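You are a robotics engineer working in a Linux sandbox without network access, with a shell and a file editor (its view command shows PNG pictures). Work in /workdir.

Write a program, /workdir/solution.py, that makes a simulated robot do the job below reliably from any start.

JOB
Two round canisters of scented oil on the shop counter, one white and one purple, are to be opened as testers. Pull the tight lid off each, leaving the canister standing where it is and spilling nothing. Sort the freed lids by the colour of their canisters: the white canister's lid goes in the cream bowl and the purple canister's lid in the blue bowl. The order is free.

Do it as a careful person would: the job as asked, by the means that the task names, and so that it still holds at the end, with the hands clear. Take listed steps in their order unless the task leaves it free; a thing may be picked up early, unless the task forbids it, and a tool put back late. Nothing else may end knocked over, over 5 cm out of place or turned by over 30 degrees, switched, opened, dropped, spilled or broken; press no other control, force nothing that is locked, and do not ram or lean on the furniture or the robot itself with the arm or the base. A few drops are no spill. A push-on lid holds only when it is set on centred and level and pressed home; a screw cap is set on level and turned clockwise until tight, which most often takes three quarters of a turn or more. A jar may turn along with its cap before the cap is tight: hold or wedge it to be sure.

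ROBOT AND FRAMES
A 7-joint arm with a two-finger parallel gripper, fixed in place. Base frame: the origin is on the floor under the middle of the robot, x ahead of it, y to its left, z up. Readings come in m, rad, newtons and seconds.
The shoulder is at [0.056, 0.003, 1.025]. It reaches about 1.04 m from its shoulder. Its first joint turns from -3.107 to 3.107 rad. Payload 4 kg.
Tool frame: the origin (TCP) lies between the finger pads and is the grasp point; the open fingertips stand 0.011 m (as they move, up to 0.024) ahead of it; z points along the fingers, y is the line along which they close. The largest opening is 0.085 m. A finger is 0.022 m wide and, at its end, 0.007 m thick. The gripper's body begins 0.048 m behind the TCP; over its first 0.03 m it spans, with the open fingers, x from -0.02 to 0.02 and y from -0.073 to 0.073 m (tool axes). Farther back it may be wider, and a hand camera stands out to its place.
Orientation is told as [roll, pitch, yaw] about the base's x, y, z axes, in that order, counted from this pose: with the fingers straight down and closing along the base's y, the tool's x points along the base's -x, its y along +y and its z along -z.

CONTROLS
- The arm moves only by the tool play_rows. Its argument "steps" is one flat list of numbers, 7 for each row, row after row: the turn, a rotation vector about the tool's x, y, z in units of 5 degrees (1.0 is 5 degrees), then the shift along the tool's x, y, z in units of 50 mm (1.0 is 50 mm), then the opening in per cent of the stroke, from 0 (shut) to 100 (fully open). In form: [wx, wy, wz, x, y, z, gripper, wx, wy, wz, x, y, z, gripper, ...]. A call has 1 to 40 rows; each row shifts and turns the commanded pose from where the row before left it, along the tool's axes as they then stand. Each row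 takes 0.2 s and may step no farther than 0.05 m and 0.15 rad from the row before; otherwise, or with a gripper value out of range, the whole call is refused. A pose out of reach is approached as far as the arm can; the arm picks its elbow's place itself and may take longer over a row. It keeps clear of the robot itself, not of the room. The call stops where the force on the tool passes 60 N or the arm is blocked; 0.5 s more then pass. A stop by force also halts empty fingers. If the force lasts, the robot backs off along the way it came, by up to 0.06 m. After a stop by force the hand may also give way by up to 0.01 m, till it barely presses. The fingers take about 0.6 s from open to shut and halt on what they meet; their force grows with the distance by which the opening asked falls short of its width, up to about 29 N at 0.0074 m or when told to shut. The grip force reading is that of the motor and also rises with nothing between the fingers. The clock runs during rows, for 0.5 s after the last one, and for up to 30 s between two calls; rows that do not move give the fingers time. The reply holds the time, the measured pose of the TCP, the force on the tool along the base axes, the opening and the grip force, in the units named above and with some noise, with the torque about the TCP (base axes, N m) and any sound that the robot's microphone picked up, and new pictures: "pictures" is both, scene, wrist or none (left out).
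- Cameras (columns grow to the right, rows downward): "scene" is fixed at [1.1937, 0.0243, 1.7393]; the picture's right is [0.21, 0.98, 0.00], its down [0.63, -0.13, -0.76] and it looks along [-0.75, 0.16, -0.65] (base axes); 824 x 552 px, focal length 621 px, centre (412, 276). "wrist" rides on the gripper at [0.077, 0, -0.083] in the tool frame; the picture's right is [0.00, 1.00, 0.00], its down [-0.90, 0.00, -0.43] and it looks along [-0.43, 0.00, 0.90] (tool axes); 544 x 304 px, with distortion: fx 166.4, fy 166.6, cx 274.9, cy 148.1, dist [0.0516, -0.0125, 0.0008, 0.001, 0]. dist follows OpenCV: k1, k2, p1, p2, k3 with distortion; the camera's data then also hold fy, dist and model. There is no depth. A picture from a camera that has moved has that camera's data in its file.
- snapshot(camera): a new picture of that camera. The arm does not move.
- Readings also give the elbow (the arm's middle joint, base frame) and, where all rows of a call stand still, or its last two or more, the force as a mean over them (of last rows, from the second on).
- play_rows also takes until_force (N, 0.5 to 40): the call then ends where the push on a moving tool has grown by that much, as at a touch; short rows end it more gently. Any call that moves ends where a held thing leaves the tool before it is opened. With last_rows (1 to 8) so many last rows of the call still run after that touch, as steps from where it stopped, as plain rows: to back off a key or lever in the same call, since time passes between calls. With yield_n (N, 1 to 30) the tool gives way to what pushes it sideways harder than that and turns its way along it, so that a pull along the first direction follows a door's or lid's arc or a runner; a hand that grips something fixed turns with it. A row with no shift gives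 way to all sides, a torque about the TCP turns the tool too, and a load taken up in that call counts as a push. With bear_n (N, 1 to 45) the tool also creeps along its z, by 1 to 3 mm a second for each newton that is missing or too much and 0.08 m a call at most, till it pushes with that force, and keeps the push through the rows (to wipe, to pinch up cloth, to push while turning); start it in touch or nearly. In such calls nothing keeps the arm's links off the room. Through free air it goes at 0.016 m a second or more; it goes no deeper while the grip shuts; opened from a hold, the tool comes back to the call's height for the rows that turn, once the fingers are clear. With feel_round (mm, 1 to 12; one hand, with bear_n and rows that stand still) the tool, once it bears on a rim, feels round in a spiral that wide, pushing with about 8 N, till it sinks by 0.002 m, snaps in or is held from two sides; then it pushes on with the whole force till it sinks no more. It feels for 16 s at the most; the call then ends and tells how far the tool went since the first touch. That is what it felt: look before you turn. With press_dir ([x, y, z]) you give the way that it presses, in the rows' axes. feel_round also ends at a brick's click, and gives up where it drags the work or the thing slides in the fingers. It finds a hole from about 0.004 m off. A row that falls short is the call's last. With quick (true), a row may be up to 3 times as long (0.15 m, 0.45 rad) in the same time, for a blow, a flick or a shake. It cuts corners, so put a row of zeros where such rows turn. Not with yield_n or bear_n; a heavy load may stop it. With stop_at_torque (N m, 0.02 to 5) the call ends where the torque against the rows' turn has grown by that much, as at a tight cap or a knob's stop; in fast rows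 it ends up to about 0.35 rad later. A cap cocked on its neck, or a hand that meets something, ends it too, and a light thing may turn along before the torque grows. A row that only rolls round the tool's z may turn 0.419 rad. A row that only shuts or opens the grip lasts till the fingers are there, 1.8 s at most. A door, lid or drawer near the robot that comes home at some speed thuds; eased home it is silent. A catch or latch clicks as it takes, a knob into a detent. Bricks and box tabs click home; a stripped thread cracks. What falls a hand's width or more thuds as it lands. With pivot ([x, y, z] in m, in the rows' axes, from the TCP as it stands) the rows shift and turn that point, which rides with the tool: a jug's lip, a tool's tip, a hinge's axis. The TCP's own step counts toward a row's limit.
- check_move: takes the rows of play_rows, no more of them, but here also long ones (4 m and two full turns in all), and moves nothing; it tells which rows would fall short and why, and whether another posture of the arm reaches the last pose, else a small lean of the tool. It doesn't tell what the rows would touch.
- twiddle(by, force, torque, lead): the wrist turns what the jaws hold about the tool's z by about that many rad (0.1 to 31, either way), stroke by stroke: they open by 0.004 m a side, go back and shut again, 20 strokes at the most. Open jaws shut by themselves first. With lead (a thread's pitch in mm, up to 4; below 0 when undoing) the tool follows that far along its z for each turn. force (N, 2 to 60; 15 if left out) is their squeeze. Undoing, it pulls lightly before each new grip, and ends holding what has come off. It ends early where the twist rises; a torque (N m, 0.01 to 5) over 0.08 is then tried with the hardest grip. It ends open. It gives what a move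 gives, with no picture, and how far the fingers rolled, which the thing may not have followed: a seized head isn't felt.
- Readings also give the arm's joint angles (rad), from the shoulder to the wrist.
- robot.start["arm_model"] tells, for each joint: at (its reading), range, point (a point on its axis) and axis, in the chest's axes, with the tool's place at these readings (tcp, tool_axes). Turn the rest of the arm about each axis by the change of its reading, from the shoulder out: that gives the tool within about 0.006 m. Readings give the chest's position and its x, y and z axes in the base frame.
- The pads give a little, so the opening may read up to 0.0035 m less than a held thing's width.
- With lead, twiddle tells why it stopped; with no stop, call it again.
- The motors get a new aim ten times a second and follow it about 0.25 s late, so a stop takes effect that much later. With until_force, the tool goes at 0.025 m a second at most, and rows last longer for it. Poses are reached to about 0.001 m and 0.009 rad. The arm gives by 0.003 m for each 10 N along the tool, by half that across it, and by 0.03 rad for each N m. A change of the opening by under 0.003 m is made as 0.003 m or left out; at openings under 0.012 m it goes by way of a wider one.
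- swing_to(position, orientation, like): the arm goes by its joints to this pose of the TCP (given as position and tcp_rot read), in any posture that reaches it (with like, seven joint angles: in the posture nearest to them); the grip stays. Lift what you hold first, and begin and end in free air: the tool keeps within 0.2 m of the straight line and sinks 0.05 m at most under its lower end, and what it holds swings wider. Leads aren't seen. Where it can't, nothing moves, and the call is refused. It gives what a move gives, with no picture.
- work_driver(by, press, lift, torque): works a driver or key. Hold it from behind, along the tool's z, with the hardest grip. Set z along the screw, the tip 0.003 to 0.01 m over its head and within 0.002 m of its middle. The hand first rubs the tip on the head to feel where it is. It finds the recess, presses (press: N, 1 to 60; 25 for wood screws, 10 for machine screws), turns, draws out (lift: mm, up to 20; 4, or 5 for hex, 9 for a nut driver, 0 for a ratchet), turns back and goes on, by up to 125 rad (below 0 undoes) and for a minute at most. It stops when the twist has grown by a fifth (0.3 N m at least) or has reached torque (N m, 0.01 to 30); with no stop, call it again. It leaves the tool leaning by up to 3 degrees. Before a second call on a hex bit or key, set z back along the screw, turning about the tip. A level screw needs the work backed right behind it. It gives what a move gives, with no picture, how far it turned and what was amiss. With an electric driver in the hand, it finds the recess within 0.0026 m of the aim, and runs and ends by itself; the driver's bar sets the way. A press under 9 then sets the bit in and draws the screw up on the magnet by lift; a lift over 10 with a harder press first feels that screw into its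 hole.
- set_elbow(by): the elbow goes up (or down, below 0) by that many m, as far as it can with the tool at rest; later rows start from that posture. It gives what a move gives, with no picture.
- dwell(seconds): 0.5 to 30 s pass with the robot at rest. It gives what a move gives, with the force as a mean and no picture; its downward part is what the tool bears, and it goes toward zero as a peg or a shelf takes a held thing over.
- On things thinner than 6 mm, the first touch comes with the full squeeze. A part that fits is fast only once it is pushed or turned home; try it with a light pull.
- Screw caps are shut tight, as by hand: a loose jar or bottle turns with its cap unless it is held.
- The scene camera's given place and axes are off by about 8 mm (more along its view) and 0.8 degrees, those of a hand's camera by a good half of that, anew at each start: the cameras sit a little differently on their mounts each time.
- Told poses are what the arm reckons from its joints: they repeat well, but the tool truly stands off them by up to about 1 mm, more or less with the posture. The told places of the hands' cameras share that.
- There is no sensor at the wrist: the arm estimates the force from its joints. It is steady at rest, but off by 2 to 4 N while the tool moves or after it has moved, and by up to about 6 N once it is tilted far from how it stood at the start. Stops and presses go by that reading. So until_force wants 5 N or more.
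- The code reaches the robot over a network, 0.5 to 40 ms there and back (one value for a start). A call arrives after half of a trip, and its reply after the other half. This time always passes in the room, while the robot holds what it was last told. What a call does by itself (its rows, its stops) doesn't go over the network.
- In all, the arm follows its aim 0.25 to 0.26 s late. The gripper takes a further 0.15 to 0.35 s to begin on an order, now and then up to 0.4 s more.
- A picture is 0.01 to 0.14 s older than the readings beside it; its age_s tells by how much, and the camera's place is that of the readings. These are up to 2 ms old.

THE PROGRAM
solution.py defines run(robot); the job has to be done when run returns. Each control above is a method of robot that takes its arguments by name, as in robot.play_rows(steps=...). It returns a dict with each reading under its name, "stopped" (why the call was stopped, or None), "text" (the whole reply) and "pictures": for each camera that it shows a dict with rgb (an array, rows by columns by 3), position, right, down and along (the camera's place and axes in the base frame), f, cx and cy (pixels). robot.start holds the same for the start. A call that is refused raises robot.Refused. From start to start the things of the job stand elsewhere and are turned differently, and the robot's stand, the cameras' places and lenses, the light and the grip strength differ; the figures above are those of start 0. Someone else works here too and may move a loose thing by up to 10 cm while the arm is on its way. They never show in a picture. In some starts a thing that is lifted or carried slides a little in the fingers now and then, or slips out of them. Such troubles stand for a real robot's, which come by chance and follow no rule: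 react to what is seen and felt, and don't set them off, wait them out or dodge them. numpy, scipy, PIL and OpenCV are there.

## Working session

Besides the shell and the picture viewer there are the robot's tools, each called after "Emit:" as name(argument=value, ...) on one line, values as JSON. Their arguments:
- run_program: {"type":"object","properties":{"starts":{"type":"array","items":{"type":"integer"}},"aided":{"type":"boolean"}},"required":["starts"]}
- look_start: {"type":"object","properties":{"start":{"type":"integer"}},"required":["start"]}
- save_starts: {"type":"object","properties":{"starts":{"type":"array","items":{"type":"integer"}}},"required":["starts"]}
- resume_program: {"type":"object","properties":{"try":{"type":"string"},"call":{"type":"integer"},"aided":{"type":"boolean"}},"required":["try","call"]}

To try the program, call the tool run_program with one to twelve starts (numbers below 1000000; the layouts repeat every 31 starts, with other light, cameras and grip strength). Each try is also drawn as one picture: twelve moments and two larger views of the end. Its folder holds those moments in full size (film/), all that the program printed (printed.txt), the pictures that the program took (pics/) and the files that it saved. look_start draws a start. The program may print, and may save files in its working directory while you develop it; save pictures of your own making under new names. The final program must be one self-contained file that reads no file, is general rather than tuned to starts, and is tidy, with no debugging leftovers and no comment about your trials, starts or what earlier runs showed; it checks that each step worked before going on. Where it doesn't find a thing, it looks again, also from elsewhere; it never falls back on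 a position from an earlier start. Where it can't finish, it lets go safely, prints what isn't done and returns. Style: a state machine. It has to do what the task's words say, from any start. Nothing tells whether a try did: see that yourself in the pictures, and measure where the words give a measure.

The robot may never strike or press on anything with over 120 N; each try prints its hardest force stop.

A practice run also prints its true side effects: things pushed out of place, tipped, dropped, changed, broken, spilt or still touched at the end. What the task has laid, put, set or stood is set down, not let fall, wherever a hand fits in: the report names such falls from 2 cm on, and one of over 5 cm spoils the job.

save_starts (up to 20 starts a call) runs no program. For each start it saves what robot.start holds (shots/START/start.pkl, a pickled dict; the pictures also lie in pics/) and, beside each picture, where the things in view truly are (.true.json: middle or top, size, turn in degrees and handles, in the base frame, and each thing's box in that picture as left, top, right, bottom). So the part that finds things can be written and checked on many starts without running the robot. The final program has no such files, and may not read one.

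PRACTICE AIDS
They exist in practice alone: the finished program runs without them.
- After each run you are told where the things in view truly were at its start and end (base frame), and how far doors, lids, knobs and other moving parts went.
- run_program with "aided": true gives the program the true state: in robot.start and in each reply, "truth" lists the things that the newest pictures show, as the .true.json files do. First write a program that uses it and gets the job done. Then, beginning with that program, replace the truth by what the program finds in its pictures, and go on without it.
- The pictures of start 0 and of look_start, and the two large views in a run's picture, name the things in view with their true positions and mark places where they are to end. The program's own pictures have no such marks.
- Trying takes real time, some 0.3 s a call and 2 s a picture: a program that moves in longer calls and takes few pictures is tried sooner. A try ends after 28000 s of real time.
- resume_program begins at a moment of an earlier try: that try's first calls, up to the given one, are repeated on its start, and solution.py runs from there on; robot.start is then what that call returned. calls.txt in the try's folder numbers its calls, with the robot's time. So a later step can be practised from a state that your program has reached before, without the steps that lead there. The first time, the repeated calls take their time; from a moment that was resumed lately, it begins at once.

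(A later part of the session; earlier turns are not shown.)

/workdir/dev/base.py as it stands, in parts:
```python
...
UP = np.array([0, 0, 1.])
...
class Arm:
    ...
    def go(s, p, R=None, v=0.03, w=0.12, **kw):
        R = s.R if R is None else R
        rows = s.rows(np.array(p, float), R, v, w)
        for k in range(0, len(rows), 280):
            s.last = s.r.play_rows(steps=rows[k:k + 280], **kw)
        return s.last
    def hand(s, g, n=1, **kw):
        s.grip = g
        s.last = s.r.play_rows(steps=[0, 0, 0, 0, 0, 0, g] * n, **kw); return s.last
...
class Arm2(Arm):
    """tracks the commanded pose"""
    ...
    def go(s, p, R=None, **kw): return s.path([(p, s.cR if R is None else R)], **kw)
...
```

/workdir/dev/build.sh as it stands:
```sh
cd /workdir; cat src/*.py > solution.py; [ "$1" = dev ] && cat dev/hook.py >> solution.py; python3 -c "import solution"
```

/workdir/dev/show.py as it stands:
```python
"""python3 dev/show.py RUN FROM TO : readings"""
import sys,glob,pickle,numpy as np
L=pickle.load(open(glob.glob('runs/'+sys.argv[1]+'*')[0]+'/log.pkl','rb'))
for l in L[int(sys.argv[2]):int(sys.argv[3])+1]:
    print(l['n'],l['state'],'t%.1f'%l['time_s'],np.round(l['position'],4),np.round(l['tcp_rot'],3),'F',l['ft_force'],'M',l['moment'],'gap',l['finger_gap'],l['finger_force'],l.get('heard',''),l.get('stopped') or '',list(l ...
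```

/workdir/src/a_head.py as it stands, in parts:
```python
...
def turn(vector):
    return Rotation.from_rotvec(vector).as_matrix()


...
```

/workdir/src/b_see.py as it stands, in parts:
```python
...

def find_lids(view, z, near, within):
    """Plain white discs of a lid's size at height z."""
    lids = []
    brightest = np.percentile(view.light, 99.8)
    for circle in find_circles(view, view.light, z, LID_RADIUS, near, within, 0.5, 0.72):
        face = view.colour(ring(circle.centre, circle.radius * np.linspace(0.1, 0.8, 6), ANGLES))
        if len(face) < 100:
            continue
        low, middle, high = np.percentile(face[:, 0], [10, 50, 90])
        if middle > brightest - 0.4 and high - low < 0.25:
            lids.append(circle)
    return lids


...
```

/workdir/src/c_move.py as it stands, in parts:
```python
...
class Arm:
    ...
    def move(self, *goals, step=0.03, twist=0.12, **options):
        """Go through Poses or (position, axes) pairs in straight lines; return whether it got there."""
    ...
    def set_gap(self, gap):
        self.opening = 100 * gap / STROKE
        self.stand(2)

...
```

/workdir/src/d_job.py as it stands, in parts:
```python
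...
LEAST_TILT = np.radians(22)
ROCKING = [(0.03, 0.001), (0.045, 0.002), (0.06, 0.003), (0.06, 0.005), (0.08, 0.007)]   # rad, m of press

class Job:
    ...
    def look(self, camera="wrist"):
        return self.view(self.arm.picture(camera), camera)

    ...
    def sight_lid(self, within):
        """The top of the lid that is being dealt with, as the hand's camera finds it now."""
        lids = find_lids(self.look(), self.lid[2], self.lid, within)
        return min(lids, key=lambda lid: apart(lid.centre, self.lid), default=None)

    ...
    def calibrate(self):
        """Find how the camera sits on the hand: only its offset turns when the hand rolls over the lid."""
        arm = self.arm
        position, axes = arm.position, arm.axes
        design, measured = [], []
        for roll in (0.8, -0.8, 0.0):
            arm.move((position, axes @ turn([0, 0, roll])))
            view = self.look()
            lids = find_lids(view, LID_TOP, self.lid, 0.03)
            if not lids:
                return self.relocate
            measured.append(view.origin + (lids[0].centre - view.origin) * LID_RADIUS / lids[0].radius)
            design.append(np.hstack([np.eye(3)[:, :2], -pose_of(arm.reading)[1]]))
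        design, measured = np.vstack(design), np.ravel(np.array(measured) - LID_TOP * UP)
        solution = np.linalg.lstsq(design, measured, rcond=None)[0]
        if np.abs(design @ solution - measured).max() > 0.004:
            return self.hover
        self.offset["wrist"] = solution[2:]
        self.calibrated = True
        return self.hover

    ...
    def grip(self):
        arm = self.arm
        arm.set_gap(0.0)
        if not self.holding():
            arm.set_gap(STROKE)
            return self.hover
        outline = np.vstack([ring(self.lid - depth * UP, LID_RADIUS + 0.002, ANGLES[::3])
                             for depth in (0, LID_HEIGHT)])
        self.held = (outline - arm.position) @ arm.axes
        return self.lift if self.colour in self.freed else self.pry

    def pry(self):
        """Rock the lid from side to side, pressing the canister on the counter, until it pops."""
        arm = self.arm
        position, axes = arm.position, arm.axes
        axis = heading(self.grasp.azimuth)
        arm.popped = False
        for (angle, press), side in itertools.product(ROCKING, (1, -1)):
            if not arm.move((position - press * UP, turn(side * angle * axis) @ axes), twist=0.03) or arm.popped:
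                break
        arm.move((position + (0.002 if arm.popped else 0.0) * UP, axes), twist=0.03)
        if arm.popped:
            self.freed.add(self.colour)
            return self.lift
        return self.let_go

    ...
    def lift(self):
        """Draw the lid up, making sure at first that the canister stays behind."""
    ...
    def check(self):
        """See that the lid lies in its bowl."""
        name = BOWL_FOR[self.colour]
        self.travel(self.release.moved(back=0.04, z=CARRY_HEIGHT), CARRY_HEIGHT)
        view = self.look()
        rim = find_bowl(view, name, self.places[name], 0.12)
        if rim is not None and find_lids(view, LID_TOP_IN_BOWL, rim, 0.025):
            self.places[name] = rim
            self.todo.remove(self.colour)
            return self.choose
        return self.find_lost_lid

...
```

```bash
cd /workdir; python3 dev/show.py 008_start2 96 110 | cut -c1-150; cat runs/006_start2/printed.txt | cut -c1-220 | head -40; cat runs/007_start2/printed.txt | cut -c1-220 | head -30; cat runs/005_start0/printed.txt | cut -c1-220 | head -20
```

```text
96 reach t125.7 [0.8788 0.1575 1.1814] [-2.000e-03  8.380e-01 -2.969e+00] F [-2.4, 0.9, -2.0] M [0.08, -0.57, 0.04] gap 0.0853 0.1   ['wrist']
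97 grip t127.6 [0.8787 0.1573 1.1815] [-2.000e-03  8.380e-01 -2.967e+00] F [-2.9, 1.1, -2.5] M [0.04, -0.61, -0.06] gap 0.0757 25.7   []
98 pry t128.3 [0.879  0.1562 1.1818] [-0.021  0.838 -2.984] F [-2.4, -3.0, -0.1] M [-0.24, -0.47, 0.24] gap 0.0757 25.3   []
99 pry t129.2 [0.8784 0.1605 1.1822] [ 0.036  0.838 -2.936] F [-0.8, -0.5, 0.4] M [0.48, -0.42, 0.22] gap 0.0757 25.8   []
100 pry t130.3 [0.8795 0.1558 1.1823] [-0.039  0.838 -2.993] F [-1.5, -2.4, 1.2] M [-0.36, -0.68, 0.19] gap 0.0757 26.1   []
101 pry t131.4 [0.8786 0.1607 1.1822] [ 0.042  0.838 -2.93 ] F [-3.8, -0.1, -0.6] M [0.57, -0.94, 0.34] gap 0.0757 26.0   []
102 pry t132.7 [0.8792 0.1541 1.1826] [-0.061  0.843 -3.009] F [-3.0, -3.3, 1.2] M [-0.51, -1.03, 0.08] gap 0.0757 24.9   []
103 pry t134.0 [0.8779 0.1621 1.1825] [ 0.061  0.839 -2.915] F [-2.9, 1.1, 0.9] M [0.73, -0.87, 0.28] gap 0.0757 25.4   []
104 pry t135.3 [0.8792 0.1542 1.1825] [-0.056  0.841 -3.007] F [-3.2, -3.4, 3.9] M [-0.47, -0.75, 0.2] gap 0.0757 25.7   []
105 pry t136.7 [0.8778 0.162  1.1823] [ 0.054  0.845 -2.919] F [-4.0, 1.5, 2.6] M [0.84, -0.78, 0.28] gap 0.0757 25.8   []
106 pry t138.2 [0.8795 0.1533 1.1828] [-0.08   0.845 -3.025] F [-2.3, -3.8, 5.7] M [-0.62, -0.81, 0.17] gap 0.0757 25.8   []
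107 pry t139.9 [0.8773 0.1635 1.183 ] [ 0.08   0.848 -2.898] F [-2.2, 3.2, 5.4] M [0.85, -0.73, 0.19] gap 0.0757 26.0   []
108 pry t141.0 [0.879  0.1584 1.1814] [-0.003  0.838 -2.962] F [-3.9, 1.9, -3.8] M [0.17, -1.04, 0.04] gap 0.0757 24.9   []
109 let_go t142.3 [0.8793 0.1578 1.1805] [-2.000e-03  8.380e-01 -2.969e+00] F [-2.4, -0.1, -2.7] M [0.13, -0.64, 0.17] gap 0.0853 0.0   []
110 hover t144.2 [0.8203 0.1468 1.2721] [-0.004  0.839 -2.957] F [-3.9, 1.7, -3.4] M [-0.04, -0.88, -0.09] gap 0.0853 0.0   []
up [0.492, 0.0713, 1.2391] F [-0.6, -1.1, -1.5] M [0.08, -0.1, 0.1] g 0.0853  
up2 [0.5311, 0.0779, 1.3997] F [-3.7, -0.8, -4.2] M [0.06, -0.94, 0.12] g 0.0853  
[-0.175, 0.223, -0.609, 0.604, 0.255, 1.752, 2.885]
swing [0.4733, 0.0451, 1.3904] F [-3.2, 1.4, -1.9] M [-0.03, -0.62, 0.03] g 0.0853  
[ 0.1081 -0.1626  0.0033  1.1673 -0.0013  1.3516  0.0024] [0.075, -0.164, -0.017, 1.168, -0.016, 1.351, 0.014] 12.0
survey [0.4734, 0.0453, 1.3902] F [-3.1, 1.4, -1.9] M [-0.04, -0.62, 0.02] g 0.0853  ['mean force: [-3.17, 1.42, -1.95]']
tilt 53.0
hover [0.8091, 0.1436, 1.2706] F [-1.6, 0.0, -2.1] M [0.09, -0.47, 0.21] g 0.0853  ['mean force: [-1.58, 0.08, -2.16]']
roll [0.8091, 0.144, 1.271] F [-2.4, -1.8, -2.7] M [0.31, -0.62, 0.3] g 0.0853  ['mean force: [-2.35, -1.8, -2.75]']
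roll [0.8088, 0.1436, 1.2711] F [-1.9, 0.3, -4.3] M [0.06, -0.84, 0.06] g 0.0853  ['mean force: [-1.88, 0.22, -4.3]']
pre [0.8389, 0.1499, 1.2062] F [-1.9, -0.3, -2.3] M [0.19, -0.44, 0.21] g 0.0853 lid [0.878, 0.157, 1.128] y-114 t0 | can [0.878, 0.157, 1.173] y-114 t0 ['mean force: [-1.93, -0.23, -2.33]']
at [0.8778, 0.157, 1.1816] F [-2.7, 1.9, -2.8] M [-0.08, -0.82, 0.03] g 0.0853 lid [0.878, 0.157, 1.128] y-114 t0 | can [0.878, 0.157, 1.173] y-114 t0 ['mean force: [-2.71, 1.95, -2.82]']
shut [0.8778, 0.157, 1.1805] F [-4.5, 0.8, -3.2] M [0.05, -0.86, 0.13] g 0.0757 lid [0.878, 0.157, 1.128] y-115 t0 | can [0.878, 0.157, 1.173] y-115 t0 ['mean force: [-3.83, 0.96, -2.94]']
rock 0.03 [0.8781, 0.1566, 1.181] F [-2.9, -2.2, -2.3] M [0.07, -0.61, 0.26] g 0.0757 lid [0.879, 0.158, 1.128] y-115 t1 | can [0.879, 0.157, 1.174] y-115 t1 
rock 0.05 [0.878, 0.156, 1.1816] F [-3.0, -0.7, -2.5] M [-0.07, -0.66, 0.0] g 0.0757 lid [0.878, 0.158, 1.129] y-115 t2 | can [0.879, 0.156, 1.174] y-115 t2 
rock -0.03 [0.8781, 0.1569, 1.1824] F [-1.8, 1.3, -0.7] M [0.06, -0.7, 0.09] g 0.0757 lid [0.879, 0.157, 1.128] y-115 t0 | can [0.879, 0.157, 1.175] y-115 t2 ['heard: pop']
'pop'
lifted [0.8784, 0.1568, 1.227] F [-3.4, 0.0, -2.7] M [0.02, -0.71, 0.31] g 0.0757 lid [0.879, 0.157, 1.128] y-115 t0 | can [0.879, 0.157, 1.219] y-115 t1 ['mean force: [-3.39, 0.05, -2.71]']
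lookbowl [0.6876, -0.0929, 1.2263] F [-3.4, 0.1, -2.0] M [0.06, -0.68, 0.34] g 0.0757 can [0.688, -0.093, 1.219] y-134 t0 ['mean force: [-2.71, 0.35, -2.25]']
over [0.7963, -0.1092, 1.1602] F [-0.9, 0.1, -1.3] M [0.04, -0.4, 0.41] g 0.0757 can [0.795, -0.109, 1.153] y-137 t0 ['mean force: [-0.86, 0.14, -1.24]']
down [0.7963, -0.1093, 1.1269] F [-3.5, -0.5, -1.0] M [0.05, -0.69, 0.47] g 0.0757 can [0.795, -0.109, 1.119] y-137 t0 ['mean force: [-3.37, -0.52, -0.91]']
open [0.796, -0.1085, 1.1295] F [-2.9, -1.4, -3.0] M [0.16, -0.61, 0.5] g 0.0824 can [0.793, -0.108, 1.11] y-137 t1 ['mean force: [-3.17, -2.28, -2.97]']
left [0.7267, -0.0983, 1.2705] F [-0.8, -0.7, -1.9] M [0.11, -0.29, 0.44] g 0.0847 can [0.723, -0.096, 1.252] y-137 t2 ['mean force: [-0.97, -0.58, -2.13]']
[([0.724, -0.096, 1.246], 1), ([0.62, 0.011, 1.104], 0)] [ 0.796 -0.109  1.104]
tilt 32.0
hover [0.6403, 0.2162, 1.2718] F [-0.7, -0.6, -4.1] M [0.12, -0.33, 0.08] g 0.0847 can [0.63, 0.214, 1.256] y-106 t21 | lid [0.706, 0.24, 1.128] y-105 t0 | can [0.706, 0.24, 1.173] y-105 t0 ['mean force: [-0.79, -0.73, -
pre [0.6678, 0.2269, 1.2074] F [-1.4, -1.1, -2.9] M [0.17, -0.43, 0.12] g 0.0853 can [0.651, 0.242, 1.108] y-79 t8 ['mean force: [-1.9, -0.73, -2.41]']
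MOVED LATE [0.051 0.017 0.   ]
press [0.8778, 0.1571, 1.1807] F [-4.5, 0.8, -3.2] M [0.07, -0.86, 0.14] g 0.0757 lid [0.878, 0.157, 1.128] y-115 t0 | can [0.878, 0.157, 1.173] y-115 t0 
rock 0.015 [0.8779, 0.1566, 1.1808] F [-2.7, -0.4, -3.8] M [-0.16, -0.86, 0.25] g 0.0757 lid [0.878, 0.157, 1.128] y-115 t0 | can [0.878, 0.157, 1.173] y-115 t0 
rock 0.030 [0.8782, 0.1567, 1.1811] F [-2.4, -0.8, -2.5] M [-0.25, -0.95, 0.13] g 0.0757 lid [0.879, 0.157, 1.128] y-115 t1 | can [0.879, 0.157, 1.173] y-115 t1 
rock 0.045 [0.8779, 0.1563, 1.1815] F [-1.8, -3.2, -1.3] M [-0.33, -0.85, 0.34] g 0.0757 lid [0.879, 0.158, 1.128] y-115 t1 | can [0.879, 0.156, 1.174] y-115 t2 
rock 0.060 [0.8777, 0.1565, 1.1817] F [-2.2, -2.2, -0.9] M [-0.27, -0.86, 0.16] g 0.0757 lid [0.878, 0.158, 1.129] y-115 t2 | can [0.878, 0.157, 1.174] y-115 t2 
rock 0.080 [0.878, 0.1558, 1.1819] F [-2.2, -1.2, 0.3] M [-0.44, -0.78, -0.01] g 0.0757 lid [0.878, 0.159, 1.129] y-115 t3 | can [0.879, 0.156, 1.175] y-115 t3 
level [0.8786, 0.1571, 1.1819] F [-3.6, 0.9, -3.9] M [0.03, -0.94, 0.03] g 0.0757 lid [0.879, 0.157, 1.128] y-115 t0 | can [0.879, 0.157, 1.174] y-115 t1 ['heard: pop']
seat 0.000 [0.8783, 0.1571, 1.1818] F [-2.7, 1.4, -0.6] M [0.02, -0.78, -0.01] g 0.0757 lid [0.879, 0.157, 1.128] y-115 t0 | can [0.879, 0.157, 1.174] y-115 t1 
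seat 0.002 [0.878, 0.1571, 1.1818] F [-2.5, 1.4, 1.0] M [0.05, -0.77, -0.03] g 0.0757 lid [0.879, 0.157, 1.128] y-115 t0 | can [0.879, 0.157, 1.174] y-115 t0 
seat 0.004 [0.8778, 0.157, 1.1817] F [-1.7, 1.4, 2.6] M [0.06, -0.77, -0.02] g 0.0757 lid [0.879, 0.157, 1.128] y-115 t0 | can [0.879, 0.157, 1.174] y-115 t1 
seat 0.006 [0.8776, 0.1569, 1.1816] F [-1.7, 1.4, 4.0] M [0.04, -0.76, -0.01] g 0.0757 lid [0.879, 0.157, 1.128] y-115 t0 | can [0.878, 0.157, 1.174] y-115 t1 
seat 0.008 [0.8777, 0.1569, 1.1815] F [-2.9, 0.7, 5.4] M [0.02, -0.72, 0.0] g 0.0757 lid [0.879, 0.157, 1.128] y-115 t0 | can [0.879, 0.157, 1.174] y-115 t1 
press [0.8777, 0.1569, 1.1817] F [-1.5, 1.5, 2.2] M [0.05, -0.75, -0.02] g 0.0757 lid [0.879, 0.157, 1.128] y-115 t0 | can [0.878, 0.157, 1.174] y-115 t1 
rock 0.015 [0.8781, 0.1569, 1.1817] F [-2.1, 0.0, 0.9] M [-0.09, -0.7, 0.14] g 0.0757 lid [0.879, 0.157, 1.128] y-115 t0 | can [0.879, 0.157, 1.174] y-115 t0 
rock 0.030 [0.8783, 0.1566, 1.1818] F [-2.7, -0.3, 1.4] M [-0.07, -0.57, 0.09] g 0.0757 lid [0.879, 0.157, 1.128] y-115 t0 | can [0.879, 0.157, 1.174] y-115 t1 
rock 0.045 [0.8786, 0.1564, 1.182] F [-3.9, 0.0, 1.3] M [-0.08, -0.77, 0.08] g 0.0757 lid [0.879, 0.157, 1.128] y-115 t0 | can [0.879, 0.157, 1.175] y-115 t2 
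rock 0.060 [0.8787, 0.1562, 1.182] F [-3.2, 0.3, 0.3] M [-0.07, -0.93, 0.09] g 0.0757 lid [0.879, 0.157, 1.128] y-115 t0 | can [0.879, 0.157, 1.175] y-115 t3 
rock 0.080 [0.8782, 0.1559, 1.1826] F [-0.9, 1.6, 2.8] M [-0.33, -0.5, -0.25] g 0.0757 lid [0.879, 0.157, 1.128] y-115 t0 | can [0.879, 0.156, 1.175] y-115 t4 
level [0.8786, 0.1574, 1.1836] F [-2.6, 1.0, -3.4] M [0.04, -0.68, -0.01] g 0.0757 lid [0.879, 0.157, 1.128] y-115 t0 | can [0.879, 0.157, 1.176] y-115 t0 
seat 0.000 [0.8787, 0.1572, 1.1819] F [-2.2, 0.0, -3.9] M [0.04, -0.75, 0.09] g 0.0757 lid [0.879, 0.157, 1.128] y-115 t0 | can [0.879, 0.157, 1.174] y-115 t0 
seat 0.002 [0.8786, 0.1572, 1.1817] F [-2.0, 1.2, -2.5] M [-0.05, -0.82, -0.05] g 0.0757 lid [0.879, 0.157, 1.128] y-115 t0 | can [0.879, 0.157, 1.174] y-115 t0 
seat 0.004 [0.8784, 0.1572, 1.1816] F [-1.5, 1.3, 0.0] M [-0.05, -0.79, -0.04] g 0.0757 lid [0.879, 0.157, 1.128] y-115 t0 | can [0.879, 0.157, 1.174] y-115 t0 
seat 0.006 [0.8781, 0.1572, 1.1816] F [-1.0, 1.4, 1.7] M [-0.04, -0.8, -0.04] g 0.0757 lid [0.879, 0.157, 1.128] y-115 t0 | can [0.879, 0.157, 1.174] y-115 t0 
seat 0.008 [0.8778, 0.1572, 1.1815] F [-0.6, 1.2, 3.3] M [-0.05, -0.74, 0.04] g 0.0757 lid [0.879, 0.157, 1.128] y-115 t0 | can [0.878, 0.157, 1.174] y-115 t1 
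press [0.8778, 0.157, 1.1817] F [-1.5, 0.6, -0.1] M [0.02, -0.76, 0.1] g 0.0757 lid [0.879, 0.157, 1.128] y-115 t0 | can [0.878, 0.157, 1.174] y-115 t0 
rock 0.015 [0.8779, 0.157, 1.1817] F [-2.5, -1.1, 1.2] M [-0.1, -0.6, 0.21] g 0.0757 lid [0.879, 0.157, 1.128] y-115 t0 | can [0.878, 0.157, 1.174] y-115 t0 
rock 0.030 [0.8781, 0.1568, 1.182] F [-1.7, -0.5, 0.0] M [-0.02, -0.62, 0.08] g 0.0757 lid [0.879, 0.157, 1.128] y-115 t0 | can [0.879, 0.157, 1.174] y-115 t1 
rock 0.045 [0.8781, 0.1564, 1.1821] F [-2.3, 0.8, -0.1] M [-0.04, -0.73, 0.08] g 0.0757 lid [0.879, 0.157, 1.128] y-115 t0 | can [0.879, 0.157, 1.175] y-115 t2 
rock 0.060 [0.8784, 0.1562, 1.1824] F [-3.0, -0.5, -1.2] M [0.11, -0.88, 0.17] g 0.0757 lid [0.879, 0.157, 1.128] y-115 t0 | can [0.879, 0.157, 1.175] y-115 t3 
rock 0.080 [0.8782, 0.156, 1.1826] F [-2.1, -1.8, 1.1] M [0.11, -0.86, 0.28] g 0.0757 lid [0.879, 0.157, 1.128] y-115 t0 | can [0.879, 0.156, 1.175] y-115 t4 
rock 0.01 [0.6992, 0.1992, 1.179] F [0.1, 0.4, 2.1] M [-0.26, 0.28, 0.2] g 0.0756 lid [0.699, 0.199, 1.128] y-37 t0 | can [0.699, 0.199, 1.173] y-37 t0 
rock 0.02 [0.6994, 0.1987, 1.1792] F [0.8, 0.0, 1.8] M [-0.23, 0.18, 0.27] g 0.0756 lid [0.699, 0.199, 1.128] y-37 t0 | can [0.699, 0.198, 1.173] y-37 t1 
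rock 0.03 [0.6992, 0.199, 1.1806] F [0.3, 1.2, 4.0] M [-0.09, 0.32, 0.19] g 0.0756 lid [0.699, 0.199, 1.128] y-37 t0 | can [0.699, 0.199, 1.175] y-37 t2 ['heard: pop']
dict_keys(['stopped', 'text', 'time_s', 'position', 'tcp_rot', 'ft_force', 'moment', 'finger_gap', 'finger_force', 'joint angles', 'elbow', "joints allow a turn about the tool's z of", 'chest position', 'chest axes', 'he
lift [0.6991, 0.1989, 1.1847] F [0.9, 0.5, 1.7] M [0.03, 0.36, 0.15] g 0.0756 lid [0.699, 0.199, 1.128] y-37 t0 | can [0.699, 0.199, 1.179] y-37 t0 
down [0.6992, 0.1995, 1.1803] F [0.8, 0.4, 3.8] M [-0.08, 0.32, 0.27] g 0.0756 lid [0.699, 0.199, 1.128] y-37 t0 | can [0.699, 0.199, 1.174] y-37 t0 
```

```bash
cd /workdir && cat > dev/e7.py <<'E'
def run(robot):
    a = Arm2(robot)
    a.hand(72 / 0.85, 3); print('ff', a.last['finger_force'], a.last['finger_gap'])
    p, R = a.cp.copy(), a.cR.copy()
    h = R[:, 0] + R[:, 2]; h[2] = 0; h /= np.linalg.norm(h); s = np.cross(UP, h)
    F0, M0 = np.array(a.last['ft_force']), np.array(a.last['moment'])
    def st(tag):
        l = a.last; F = np.array(l['ft_force']) - F0; M = np.array(l['moment']) - M0
        print(tag, 'dz%.1f ds%.1f rot%.3f Fz%.1f Fs%.1f M%.2f' % (1000 * (a.p[2] - p[2]), 1000 * (a.p - p) @ s, Rot.from_matrix(a.R @ R.T).as_rotvec() @ h, F[2], F @ s, M @ h), l.get('heard', ''))
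        return l.get('heard')
    for w in (0.01, 0.03, 0.06, 0.12):
        for ang in (0.06, 0, -0.06, 0):
            a.go(p, Rot.from_rotvec(ang * h).as_matrix() @ R, w=w)
            if st('w%.2f a%.2f' % (w, ang)): return
E
cat dev/base.py dev/e7.py > solution.py
```

```text
(no output)
```

Emit:
resume_program(try="008_start2", call=96)

```text
start 2: the program ran to its end; ended at 145 s after 16 calls; force stops 0; side effects: canister a/cap is still touched; picture: runs/010_start2/film.png
truly, at the start (base frame, m): lidded canister middle [0.878, 0.157, 1.128], turned -114.0 degrees; canister lid middle [0.878, 0.157, 1.173], turned -114.0 degrees; mixing bowl middle [0.796, -0.109, 1.104], turned -27.0 degrees; lidded canister middle [0.706, 0.24, 1.128], turned -105.0 degrees; canister lid middle [0.706, 0.24, 1.173], turned -105.0 degrees; mixing bowl middle [0.62, 0.011, 1.104], turned -114.0 degrees; pen pot middle [0.599, 0.278, 1.135], turned 125.0 degrees; marker cap middle [0.609, 0.269, 1.206], turned 135.0 degrees; marker cap middle [0.591, 0.287, 1.206], turned 135.0 degrees; marker pen middle [0.669, 0.349, 1.151], turned 135.0 degrees; marker pen middle [0.584, 0.387, 1.183], turned 135.0 degrees; pen pot middle [0.659, 0.359, 1.129], turned 125.0 degrees; marker cap middle [0.669, 0.35, 1.206], turned 135.0 degrees; marker cap middle [0.651, 0.368, 1.206], turned 135.0 degrees; marker cap middle [0.576, 0.378, 1.27], turned 135.0 degrees; pen pot middle [0.59, 0.414, 1.129], turned 125.0 degrees
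truly, at the end (base frame, m): lidded canister middle [0.879, 0.157, 1.128], turned -114.0 degrees; canister lid middle [0.879, 0.157, 1.175], turned -114.0 degrees; mixing bowl middle [0.796, -0.109, 1.104], turned -27.0 degrees; lidded canister middle [0.706, 0.24, 1.128], turned -105.0 degrees; mixing bowl middle [0.62, 0.011, 1.104], turned -114.0 degrees; marker cap middle [0.669, 0.35, 1.206], turned 135.0 degrees; small glass middle [1.026, -0.078, 1.119], turned 135.0 degrees; pen pot middle [0.659, 0.359, 1.129], turned 125.0 degrees; pen pot middle [0.599, 0.278, 1.135], turned 125.0 degrees; marker cap middle [0.651, 0.368, 1.206], turned 135.0 degrees; marker pen middle [0.584, 0.387, 1.183], turned 135.0 degrees; marker cap middle [0.576, 0.378, 1.27], turned 135.0 degrees; pen pot middle [0.59, 0.414, 1.129], turned 125.0 degrees; marker cap middle [0.582, 0.423, 1.206], turned 135.0 degrees; marker pen middle [0.582, 0.422, 1.151], turned 135.0 degrees
ff 17.3 0.0757
w0.01 a0.06 dz1.5 ds-0.9 rot0.045 Fz1.8 Fs-4.5 M-0.33 
w0.01 a0.00 dz0.1 ds1.0 rot-0.000 Fz1.3 Fs1.2 M0.00 
w0.01 a-0.06 dz1.3 ds1.2 rot-0.047 Fz0.7 Fs-0.2 M0.63 
w0.01 a0.00 dz-0.1 ds-0.9 rot-0.001 Fz0.4 Fs-1.8 M0.07 
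w0.03 a0.06 dz1.6 ds-0.3 rot0.042 Fz2.3 Fs-4.7 M-0.24 
w0.03 a0.00 dz0.1 ds1.6 rot0.003 Fz2.2 Fs0.8 M0.04 
w0.03 a-0.06 dz1.3 ds0.6 rot-0.044 Fz2.3 Fs-0.5 M0.63 
w0.03 a0.00 dz0.2 ds-1.3 rot-0.006 Fz3.1 Fs-2.0 M-0.19 
w0.06 a0.06 dz1.3 ds-1.0 rot0.049 Fz1.5 Fs-3.8 M-0.22 
w0.06 a0.00 dz0.1 ds0.9 rot0.003 Fz-1.3 Fs1.3 M0.01 
w0.06 a-0.06 dz1.6 ds2.0 rot-0.044 Fz2.6 Fs-1.0 M0.72 
w0.06 a0.00 dz0.4 ds-1.0 rot-0.003 Fz1.6 Fs-2.6 M0.01 
w0.12 a0.06 dz1.2 ds-1.0 rot0.046 Fz2.5 Fs-3.0 M-0.41 
w0.12 a0.00 dz0.1 ds0.7 rot0.003 Fz1.1 Fs0.1 M0.21 
w0.12 a-0.06 dz2.2 ds0.1 rot-0.058 Fz2.2 Fs-0.8 M0.13 pop
```

```bash
cd /workdir && cat > dev/eh.py <<'E'
class X:
    def __init__(s, robot, grip=72):
        s.a = a = Arm2(robot)
        a.hand(grip / 0.85, 3); print('ff', a.last['finger_force'], a.last['finger_gap'])
        s.p, s.R = a.cp.copy(), a.cR.copy()
        h = s.R[:, 0] + s.R[:, 2]; h[2] = 0; s.h = h / np.linalg.norm(h); s.s = np.cross(UP, s.h)
        s.F0, s.M0 = np.array(a.last['ft_force']), np.array(a.last['moment'])
    def go(s, press, ang, side, w=0.03, v=0.004, pic=False):
        a = s.a
        a.go(s.p - press / 1000 * UP + side / 1000 * s.s, Rot.from_rotvec(ang * s.h).as_matrix() @ s.R, w=w, v=v, **(dict(pictures='wrist') if pic else {}))
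        l = a.last; F = np.array(l['ft_force']) - s.F0; M = np.array(l['moment']) - s.M0
        T = [t for t in l.get('truth', []) if 'canister' in t['name'] and np.hypot(*(np.array(t['centre']) - s.p)[:2]) < 0.07]
        print('p%g a%g s%g:' % (press, ang, side), 'dz%.1f ds%.1f rot%.3f Fz%.1f Fs%.1f M%.2f' % (1000 * (a.p[2] - s.p[2]), 1000 * (a.p - s.p) @ s.s, Rot.from_matrix(a.R @ s.R.T).as_rotvec() @ s.h, F[2], F @ s.s, M @ s.h),
              *['%s s%.0f z%.0f t%d' % (t['name'][:3], 1000 * (np.array(t['centre']) - s.p) @ s.s, 1000 * t['centre'][2] - 1100, t['tilt']) for t in T], l.get('heard', ''), l['stopped'] or '')
        return l.get('heard')
E
cat > dev/e8.py <<'E'
def run(robot):
    x = X(robot)
    for press in (3, 6, 10):
        for sg in (1, -1):
            for side in (0, 3, 6, 9, 12):
                if x.go(press, sg * (0.05 + press * 0.004), sg * side, pic=side in (0, 6, 12)): return
E
cat dev/base.py dev/eh.py dev/e8.py > solution.py
```

```text
(no output)
```

Emit:
resume_program(try="008_start2", call=96, aided=true)

```text
start 2: the program ran to its end; ended at 154 s after 31 calls; force stops 0; side effects: canister a/cap is still touched; picture: runs/011_start2/film.png
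truly, at the start (base frame, m): lidded canister middle [0.878, 0.157, 1.128], turned -114.0 degrees; canister lid middle [0.878, 0.157, 1.173], turned -114.0 degrees; mixing bowl middle [0.796, -0.109, 1.104], turned -27.0 degrees; lidded canister middle [0.706, 0.24, 1.128], turned -105.0 degrees; canister lid middle [0.706, 0.24, 1.173], turned -105.0 degrees; mixing bowl middle [0.62, 0.011, 1.104], turned -114.0 degrees; pen pot middle [0.599, 0.278, 1.135], turned 125.0 degrees; marker cap middle [0.609, 0.269, 1.206], turned 135.0 degrees; marker cap middle [0.591, 0.287, 1.206], turned 135.0 degrees; marker pen middle [0.669, 0.349, 1.151], turned 135.0 degrees; marker pen middle [0.584, 0.387, 1.183], turned 135.0 degrees; pen pot middle [0.659, 0.359, 1.129], turned 125.0 degrees; marker cap middle [0.669, 0.35, 1.206], turned 135.0 degrees; marker cap middle [0.651, 0.368, 1.206], turned 135.0 degrees; marker cap middle [0.576, 0.378, 1.27], turned 135.0 degrees; pen pot middle [0.59, 0.414, 1.129], turned 125.0 degrees
truly, at the end (base frame, m): lidded canister middle [0.88, 0.146, 1.129], turned -115.0 degrees; canister lid middle [0.879, 0.149, 1.175], turned -115.0 degrees; mixing bowl middle [0.796, -0.109, 1.104], turned -27.0 degrees; mixing bowl middle [0.62, 0.011, 1.104], turned -114.0 degrees; small glass middle [1.026, -0.078, 1.119], turned 135.0 degrees; marker cap middle [0.669, 0.35, 1.206], turned 135.0 degrees; marker pen middle [0.669, 0.349, 1.151], turned 135.0 degrees; pen pot middle [0.659, 0.359, 1.129], turned 125.0 degrees; pen pot middle [0.599, 0.278, 1.135], turned 125.0 degrees; marker cap middle [0.651, 0.368, 1.206], turned 135.0 degrees; marker pen middle [0.584, 0.387, 1.183], turned 135.0 degrees; marker cap middle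 [0.576, 0.378, 1.27], turned 135.0 degrees; pen pot middle [0.59, 0.414, 1.129], turned 125.0 degrees; marker cap middle [0.582, 0.423, 1.206], turned 135.0 degrees; marker pen middle [0.582, 0.422, 1.151], turned 135.0 degrees
5.3 M-0.39 lid s2 z29 t2 can s-0 z74 t2  
p3 a0.062 s6: dz1.0 ds4.8 rot0.045 Fz4.0 Fs-3.6 M-0.30 lid s7 z29 t2 can s5 z74 t2  
p3 a0.062 s9: dz0.9 ds5.4 rot0.041 Fz4.1 Fs-5.6 M-0.34 lid s7 z29 t2 can s6 z74 t2  
p3 a0.062 s12: dz1.1 ds10.6 rot0.045 Fz3.0 Fs-3.4 M-0.42 lid s13 z29 t2 can s11 z74 t2  
p3 a-0.062 s0: dz1.5 ds2.5 rot-0.047 Fz2.6 Fs0.5 M0.34 lid s-0 z29 t3 can s2 z75 t3  
p3 a-0.062 s-3: dz1.2 ds1.6 rot-0.044 Fz2.1 Fs2.4 M0.56 lid s-1 z29 t3 can s2 z74 t3  
p3 a-0.062 s-6: dz1.3 ds-2.8 rot-0.047 Fz5.5 Fs1.7 M0.41 lid s-5 z29 t3 can s-3 z75 t3  
p3 a-0.062 s-9: dz1.5 ds-6.5 rot-0.047 Fz4.2 Fs1.0 M0.49 lid s-10 z29 t3 can s-8 z75 t3  
p3 a-0.062 s-12: dz1.4 ds-6.9 rot-0.044 Fz3.8 Fs1.9 M0.65 lid s-10 z29 t3 can s-8 z74 t3  
p6 a0.074 s0: dz1.1 ds-3.4 rot0.056 Fz5.1 Fs-5.0 M-0.34 lid s-1 z29 t3 can s-3 z74 t3  
p6 a0.074 s3: dz0.8 ds-2.3 rot0.051 Fz6.1 Fs-6.7 M-0.46 lid s-1 z29 t2 can s-2 z74 t2  
p6 a0.074 s6: dz0.5 ds1.9 rot0.053 Fz6.7 Fs-6.9 M-0.36 lid s4 z29 t2 can s2 z74 t2  
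p6 a0.074 s9: dz0.7 ds5.9 rot0.055 Fz7.0 Fs-6.4 M-0.20 lid s8 z29 t2 can s6 z74 t2  
p6 a0.074 s12: dz0.6 ds6.8 rot0.051 Fz7.2 Fs-6.5 M-0.45 lid s8 z29 t2 can s7 z74 t2  
p6 a-0.074 s0: dz1.2 ds4.8 rot-0.055 Fz4.6 Fs1.6 M0.62 lid s2 z30 t4 can s4 z75 t4  
p6 a-0.074 s-3: dz0.9 ds1.3 rot-0.053 Fz4.9 Fs1.1 M0.63 lid s-2 z29 t3 can s1 z75 t3  
p6 a-0.074 s-6: dz0.9 ds0.3 rot-0.049 Fz6.0 Fs3.0 M0.75 lid s-2 z29 t3 can s-0 z75 t3  
p6 a-0.074 s-9: dz0.9 ds-4.6 rot-0.056 Fz6.5 Fs1.4 M0.49 lid s-8 z29 t3 can s-5 z75 t3  
p6 a-0.074 s-12: dz0.8 ds-8.9 rot-0.056 Fz6.9 Fs1.7 M0.54 lid s-12 z29 t3 can s-10 z75 t3  
p10 a0.09 s0: dz-0.7 ds-5.1 rot0.060 Fz7.2 Fs-4.6 M-0.83 lid s-3 z29 t2 can s-5 z74 t2  
p10 a0.09 s3: dz-0.5 ds-0.1 rot0.065 Fz6.8 Fs-5.2 M-0.41 lid s2 z29 t2 can s-0 z74 t2  
p10 a0.09 s6: dz-0.7 ds0.9 rot0.061 Fz6.9 Fs-7.5 M-0.46 lid s3 z29 t2 can s1 z74 t2  
p10 a0.09 s9: dz-0.6 ds5.3 rot0.064 Fz8.5 Fs-5.2 M-0.39 lid s7 z29 t2 can s6 z74 t2  
p10 a0.09 s12: dz-1.0 ds6.4 rot0.056 Fz9.6 Fs-6.6 M-0.65 lid s8 z29 t2 can s6 z74 t2  
p10 a-0.09 s0: dz-1.3 ds3.4 rot-0.070 Fz8.3 Fs3.3 M0.45 lid s-0 z30 t4 can s3 z75 t4  
p10 a-0.09 s-3: dz-1.3 ds3.0 rot-0.065 Fz6.4 Fs3.3 M0.70 lid s-0 z29 t3 can s3 z75 t3  
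p10 a-0.09 s-6: dz-1.4 ds-0.7 rot-0.066 Fz5.4 Fs2.2 M0.66 lid s-3 z29 t3 can s-1 z75 t3  
p10 a-0.09 s-9: dz-1.9 ds-1.6 rot-0.060 Fz6.9 Fs4.6 M0.74 lid s-4 z29 t3 can s-2 z74 t3  
p10 a-0.09 s-12: dz-1.5 ds-7.9 rot-0.070 Fz6.9 Fs1.8 M0.68 lid s-12 z29 t3 can s-8 z75 t3
```

```bash
cd /workdir
cat > dev/e9.py <<'E'
def run(robot):
    x = X(robot, 0)
    for press in (4, 7, 10):
        for sg in (1, -1):
            for side in (4, 12):
                if x.go(press, sg * (0.04 + press * 0.004), sg * side): return
    x.go(0, 0, 0, pic=True)
E
cat dev/base.py dev/eh.py dev/e9.py > solution.py
```

```text
(no output)
```

Emit:
resume_program(try="008_start2", call=96, aided=true)

```text
start 2: the program ran to its end; ended at 144 s after 14 calls; force stops 0; side effects: canister a/cap is still touched; picture: runs/012_start2/film.png
truly, at the start (base frame, m): lidded canister middle [0.878, 0.157, 1.128], turned -114.0 degrees; canister lid middle [0.878, 0.157, 1.173], turned -114.0 degrees; mixing bowl middle [0.796, -0.109, 1.104], turned -27.0 degrees; lidded canister middle [0.706, 0.24, 1.128], turned -105.0 degrees; canister lid middle [0.706, 0.24, 1.173], turned -105.0 degrees; mixing bowl middle [0.62, 0.011, 1.104], turned -114.0 degrees; pen pot middle [0.599, 0.278, 1.135], turned 125.0 degrees; marker cap middle [0.609, 0.269, 1.206], turned 135.0 degrees; marker cap middle [0.591, 0.287, 1.206], turned 135.0 degrees; marker pen middle [0.669, 0.349, 1.151], turned 135.0 degrees; marker pen middle [0.584, 0.387, 1.183], turned 135.0 degrees; pen pot middle [0.659, 0.359, 1.129], turned 125.0 degrees; marker cap middle [0.669, 0.35, 1.206], turned 135.0 degrees; marker cap middle [0.651, 0.368, 1.206], turned 135.0 degrees; marker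 cap middle [0.576, 0.378, 1.27], turned 135.0 degrees; pen pot middle [0.59, 0.414, 1.129], turned 125.0 degrees
truly, at the end (base frame, m): lidded canister middle [0.878, 0.156, 1.128], turned -115.0 degrees; canister lid middle [0.879, 0.157, 1.173], turned -114.0 degrees; mixing bowl middle [0.796, -0.109, 1.104], turned -27.0 degrees; lidded canister middle [0.706, 0.24, 1.128], turned -105.0 degrees; mixing bowl middle [0.62, 0.011, 1.104], turned -114.0 degrees; small glass middle [1.026, -0.078, 1.119], turned 135.0 degrees; marker cap middle [0.669, 0.35, 1.206], turned 135.0 degrees; marker pen middle [0.669, 0.349, 1.151], turned 135.0 degrees; pen pot middle [0.659, 0.359, 1.129], turned 125.0 degrees; pen pot middle [0.599, 0.278, 1.135], turned 125.0 degrees; marker cap middle [0.651, 0.368, 1.206], turned 135.0 degrees; marker pen middle [0.584, 0.387, 1.183], turned 135.0 degrees; marker cap middle [0.576, 0.378, 1.27], turned 135.0 degrees; pen pot middle [0.59, 0.414, 1.129], turned 125.0 degrees; marker cap middle [0.582, 0.423, 1.206], turned 135.0 degrees; marker pen middle [0.582, 0.422, 1.151], turned 135.0 degrees
ff 25.5 0.0757
p4 a0.056 s4: dz1.0 ds0.6 rot0.033 Fz3.4 Fs-4.9 M-0.43 lid s2 z29 t2 can s1 z74 t2  
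p4 a0.056 s12: dz1.3 ds10.5 rot0.041 Fz4.0 Fs-4.2 M-0.19 lid s12 z29 t2 can s11 z74 t2  
p4 a-0.056 s-4: dz1.2 ds0.8 rot-0.035 Fz4.2 Fs2.7 M0.37 lid s-1 z29 t2 can s1 z74 t2  
p4 a-0.056 s-12: dz1.3 ds-8.0 rot-0.036 Fz4.8 Fs1.8 M0.47 lid s-11 z29 t2 can s-9 z74 t2  
p7 a0.068 s4: dz1.3 ds0.8 rot0.043 Fz5.7 Fs-5.4 M-0.41 lid s3 z29 t2 can s1 z74 t2  
p7 a0.068 s12: dz1.1 ds7.2 rot0.041 Fz5.9 Fs-6.9 M-0.48 lid s9 z29 t2 can s7 z74 t2  
p7 a-0.068 s-4: dz1.3 ds2.3 rot-0.043 Fz5.1 Fs2.1 M0.85 lid s-0 z29 t2 can s2 z74 t3  
p7 a-0.068 s-12: dz1.5 ds-7.7 rot-0.050 Fz7.7 Fs0.3 M0.80 lid s-11 z29 t3 can s-9 z75 t3  
p10 a0.08 s4: dz1.6 ds-0.1 rot0.054 Fz10.0 Fs-4.4 M-0.69 lid s3 z29 t3 can s-0 z74 t3  
p10 a0.08 s12: dz1.5 ds7.3 rot0.055 Fz9.6 Fs-5.3 M-0.76 lid s10 z29 t3 can s8 z74 t3  
p10 a-0.08 s-4: dz2.0 ds2.9 rot-0.051 Fz7.4 Fs2.3 M0.83 lid s-0 z29 t3 can s3 z75 t3  
p10 a-0.08 s-12: dz1.6 ds-5.1 rot-0.049 Fz9.1 Fs5.2 M0.73 lid s-8 z29 t3 can s-5 z75 t3  
p0 a0 s0: dz0.5 ds-0.2 rot-0.004 Fz-0.9 Fs-3.2 M0.14 lid s-1 z28 t1 can s-1 z73 t1
```

```bash
cd /workdir && cat > dev/e6.py <<'E'
def run(robot):
    a = Arm2(robot)
    for g in (72, 69, 72, 68, 72, 67, 71, 66, 71, 64, 71, 50, 71, 0, 80, 67, 85, 72, 85, 69, 85, 67, 85, 0):
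        a.hand(g / 0.85, 3)
        l = a.last
        print(g, l['finger_gap'], l['finger_force'], l.get('heard', ''), end=' | ')
        if l.get('heard'): break
E
cat dev/base.py dev/e6.py > solution.py
```

```text
(no output)
```

Emit:
resume_program(try="008_start15", call=19)

```text
start 15: the program ran to its end; ended at 70 s after 24 calls; force stops 0; side effects: canister a/cap broken; bit~0/0 is still touched; bit~0/1 is still touched; picture: runs/013_start15/film.png
truly, at the start (base frame, m): lidded canister middle [0.441, 0.175, 1.128], turned -2.0 degrees; canister lid middle [0.441, 0.175, 1.173], turned -2.0 degrees; mixing bowl middle [0.596, 0.378, 1.104], turned 170.0 degrees; lidded canister middle [0.486, 0.025, 1.128], turned 139.0 degrees; canister lid middle [0.486, 0.025, 1.173], turned 139.0 degrees; mixing bowl middle [0.621, 0.127, 1.104], turned -99.0 degrees; marker pen middle [0.44, -0.266, 1.151], turned -90.0 degrees; pen pot middle [0.44, -0.254, 1.129], turned -100.0 degrees; tip cup middle [0.45, -0.352, 1.129], turned -90.0 degrees; marker cap middle [0.439, -0.266, 1.206], turned -90.0 degrees; marker pen middle [0.464, -0.24, 1.183], turned -90.0 degrees; marker pen middle [0.43, -0.178, 1.151], turned -90.0 degrees; pen pot middle [0.43, -0.166, 1.129], turned -100.0 degrees; marker cap middle [0.429, -0.178, 1.206], turned -90.0 degrees; marker pen middle [0.43, -0.152, 1.151], turned -90.0 degrees; marker cap middle [0.429, -0.152, 1.206], turned -90.0 degrees
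truly, at the end (base frame, m): lidded canister middle [0.44, 0.178, 1.128], turned 0.0 degrees; canister lid middle [4.5, -9.9, -59.986], turned -2.0 degrees; mixing bowl middle [0.596, 0.378, 1.104], turned 170.0 degrees; lidded canister middle [0.486, 0.025, 1.128], turned 139.0 degrees; canister lid middle [0.486, 0.025, 1.173], turned 139.0 degrees; mixing bowl middle [0.621, 0.127, 1.104], turned -99.0 degrees; small glass middle [0.48, 0.402, 1.119], turned -90.0 degrees; marker cap middle [0.529, -0.137, 1.206], turned -90.0 degrees; marker pen middle [0.53, -0.137, 1.151], turned -90.0 degrees; marker cap middle [0.429, -0.152, 1.206], turned -90.0 degrees; marker pen middle [0.43, -0.152, 1.151], turned -90.0 degrees; pen pot middle [0.53, -0.151, 1.135], turned -100.0 degrees; pen pot middle [0.43, -0.166, 1.129], turned -100.0 degrees; marker cap middle [0.529, -0.163, 1.206], turned -90.0 degrees; marker pen middle [0.53, -0.163, 1.151], turned -90.0 degrees; marker cap middle [0.429, -0.178, 1.206], turned -90.0 degrees
72 0.0747 20.7  | 69 0.0747 25.9  | 72 0.0747 21.5  | 68 0.0747 41.2  | 72 0.0747 22.5  | 67 0.0747 42.1  | 71 0.0747 22.2  | 66 0.0747 41.4  | 71 0.0747 22.1  | 64 0.0747 41.7  | 71 0.0747 22.3  | 50 0.0747 41.6  | 71 0.0747 22.8  | 0 0.0747 41.3  | 80 0.0809 0.0  | 67 0.0747 41.3  | 85 0.0853 0.0  | 72 0.0747 21.0  | 85 0.0853 0.1  | 69 0.0747 26.0  | 85 0.0849 0.1  | 67 0.0747 42.2  | 85 0.0853 0.2  | 0 0.0843 43.0 crash |
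```

```bash
cd /workdir
cat > dev/e9.py <<'E'
def run(robot):
    x = X(robot, 71)
    for sg in (1, -1):
        for press, side in ((0, 3), (-1, 5), (-2, 7), (-3, 9), (-4, 11), (-5, 13)):
            if x.go(press, sg * 0.06, sg * side, w=0.015, v=0.002): return
        x.go(0, 0, 0, w=0.015, v=0.002)
    x.go(0, 0, 0, pic=True)
E
cat dev/base.py dev/eh.py dev/e9.py > solution.py
```

```text
(no output)
```

Emit:
resume_program(try="008_start2", call=96, aided=true)

```text
start 2: the program ran to its end; ended at 138 s after 9 calls; force stops 0; side effects: canister a/cap is still touched; picture: runs/014_start2/film.png
truly, at the start (base frame, m): lidded canister middle [0.878, 0.157, 1.128], turned -114.0 degrees; canister lid middle [0.878, 0.157, 1.173], turned -114.0 degrees; mixing bowl middle [0.796, -0.109, 1.104], turned -27.0 degrees; lidded canister middle [0.706, 0.24, 1.128], turned -105.0 degrees; canister lid middle [0.706, 0.24, 1.173], turned -105.0 degrees; mixing bowl middle [0.62, 0.011, 1.104], turned -114.0 degrees; pen pot middle [0.599, 0.278, 1.135], turned 125.0 degrees; marker cap middle [0.609, 0.269, 1.206], turned 135.0 degrees; marker cap middle [0.591, 0.287, 1.206], turned 135.0 degrees; marker pen middle [0.669, 0.349, 1.151], turned 135.0 degrees; marker pen middle [0.584, 0.387, 1.183], turned 135.0 degrees; pen pot middle [0.659, 0.359, 1.129], turned 125.0 degrees; marker cap middle [0.669, 0.35, 1.206], turned 135.0 degrees; marker cap middle [0.651, 0.368, 1.206], turned 135.0 degrees; marker cap middle [0.576, 0.378, 1.27], turned 135.0 degrees; pen pot middle [0.59, 0.414, 1.129], turned 125.0 degrees
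truly, at the end (base frame, m): lidded canister middle [0.88, 0.153, 1.128], turned -115.0 degrees; canister lid middle [0.879, 0.153, 1.176], turned -115.0 degrees; mixing bowl middle [0.796, -0.109, 1.104], turned -27.0 degrees; lidded canister middle [0.706, 0.24, 1.128], turned -105.0 degrees; mixing bowl middle [0.62, 0.011, 1.104], turned -114.0 degrees; small glass middle [1.026, -0.078, 1.119], turned 135.0 degrees; marker cap middle [0.669, 0.35, 1.206], turned 135.0 degrees; pen pot middle [0.659, 0.359, 1.129], turned 125.0 degrees; pen pot middle [0.599, 0.278, 1.135], turned 125.0 degrees; marker cap middle [0.651, 0.368, 1.206], turned 135.0 degrees; marker pen middle [0.584, 0.387, 1.183], turned 135.0 degrees; marker cap middle [0.576, 0.378, 1.27], turned 135.0 degrees; pen pot middle [0.59, 0.414, 1.129], turned 125.0 degrees; marker cap middle [0.582, 0.423, 1.206], turned 135.0 degrees; marker pen middle [0.582, 0.422, 1.151], turned 135.0 degrees
ff 17.5 0.0757
p0 a0.06 s3: dz1.4 ds3.1 rot0.047 Fz2.4 Fs-3.4 M-0.06 lid s6 z29 t3 can s3 z74 t3  
p-1 a0.06 s5: dz1.5 ds5.1 rot0.049 Fz1.3 Fs-4.0 M-0.21 lid s8 z29 t3 can s5 z74 t3  
p-2 a0.06 s7: dz1.7 ds7.2 rot0.052 Fz0.3 Fs-2.9 M-0.16 lid s10 z29 t3 can s8 z75 t3  
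p-3 a0.06 s9: dz1.8 ds9.6 rot0.059 Fz-2.5 Fs-2.5 M-0.01 lid s13 z29 t3 can s10 z75 t3  
p-4 a0.06 s11: dz3.6 ds10.5 rot0.060 Fz-5.9 Fs0.5 M-0.13 lid s14 z31 t3 can s11 z77 t3  
p-5 a0.06 s13: dz3.1 ds12.7 rot0.060 Fz-2.9 Fs-0.7 M0.00 lid s16 z31 t3 can s13 z76 t3  
p0 a0 s0: dz0.4 ds-0.7 rot0.003 Fz-4.3 Fs0.3 M-0.07 lid s-1 z28 t0 can s-1 z73 t0  
p0 a-0.06 s-3: dz3.0 ds-3.3 rot-0.063 Fz0.9 Fs-2.0 M0.11 lid s-5 z28 t0 can s-4 z76 t4 pop
```

```bash
cd /workdir
python3 - <<'E'
import re
def sub(f,a,b):
    s=open(f).read(); assert s.count(a)==1,(f,a,s.count(a)); open(f,'w').write(s.replace(a,b))
sub('src/b_see.py','''def find_lids(view, z, near, within):
    """Plain white discs of a lid's size at height z."""''','''def find_lids(view, z, near, within, shade=0.25):
    """Plain white discs of a lid's size at height z; `shade` is how much darker a part of one may be."""''')
sub('src/b_see.py','''        low, middle, high = np.percentile(face[:, 0], [10, 50, 90])
        if middle > brightest - 0.4 and high - low < 0.25:''','''        low, high = np.percentile(face[:, 0], [10, 90])
        if high > brightest - 0.15 - shade and high - low < shade:''')
sub('src/d_job.py','''lids = find_lids(self.look(), self.lid[2], self.lid, within)''','''lids = find_lids(self.look(), self.lid[2], self.lid, within, HAND_SHADE)''')
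sub('src/d_job.py','''lids = find_lids(view, LID_TOP, self.lid, 0.03)''','''lids = find_lids(view, LID_TOP, self.lid, 0.03, HAND_SHADE)''')
sub('src/d_job.py','''find_lids(view, LID_TOP_IN_BOWL, rim, 0.025)''','''find_lids(view, LID_TOP_IN_BOWL, rim, 0.025, HAND_SHADE)''')
sub('src/d_job.py','''ROCKING = [(0.03, 0.001), (0.045, 0.002), (0.06, 0.003), (0.06, 0.005), (0.08, 0.007)]   # rad, m of press''',
'''GRIP_GAP = 2 * LID_RADIUS - 0.005       # shutting fully would strike the brittle lid at full speed
HAND_SHADE = 0.8
ROCKING = [(0.06, 0.0015), (0.08, 0.0025), (0.06, 0.0005), (0.1, 0.0035), (0.08, 0.0015), (0.1, 0.0025)]   # rad, m of lift''')
sub('src/d_job.py','''        arm.set_gap(0.0)
''','''        arm.set_gap(GRIP_GAP)
''')
sub('src/d_job.py','''        for (angle, press), side in itertools.product(ROCKING, (1, -1)):
            if not arm.move((position - press * UP, turn(side * angle * axis) @ axes), twist=0.03) or arm.popped:
                break
        arm.move((position + (0.002 if arm.popped else 0.0) * UP, axes), twist=0.03)''','''        for (angle, lift), side in itertools.product(ROCKING, (1, -1)):
            raised = position + lift * UP
            if not arm.move((raised, axes), (raised, turn(side * angle * axis) @ axes), twist=0.03) or arm.popped:
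                break
        arm.move((position + (0.003 if arm.popped else 0.0) * UP, axes), twist=0.03)''')
sub('src/d_job.py','''"""Rock the lid from side to side, pressing the canister on the counter, until it pops."""''','''"""Pull lightly and rock the lid from side to side, so that the canister levers it off."""''')
E
sh dev/build.sh dev
```

```text
(no output)
```

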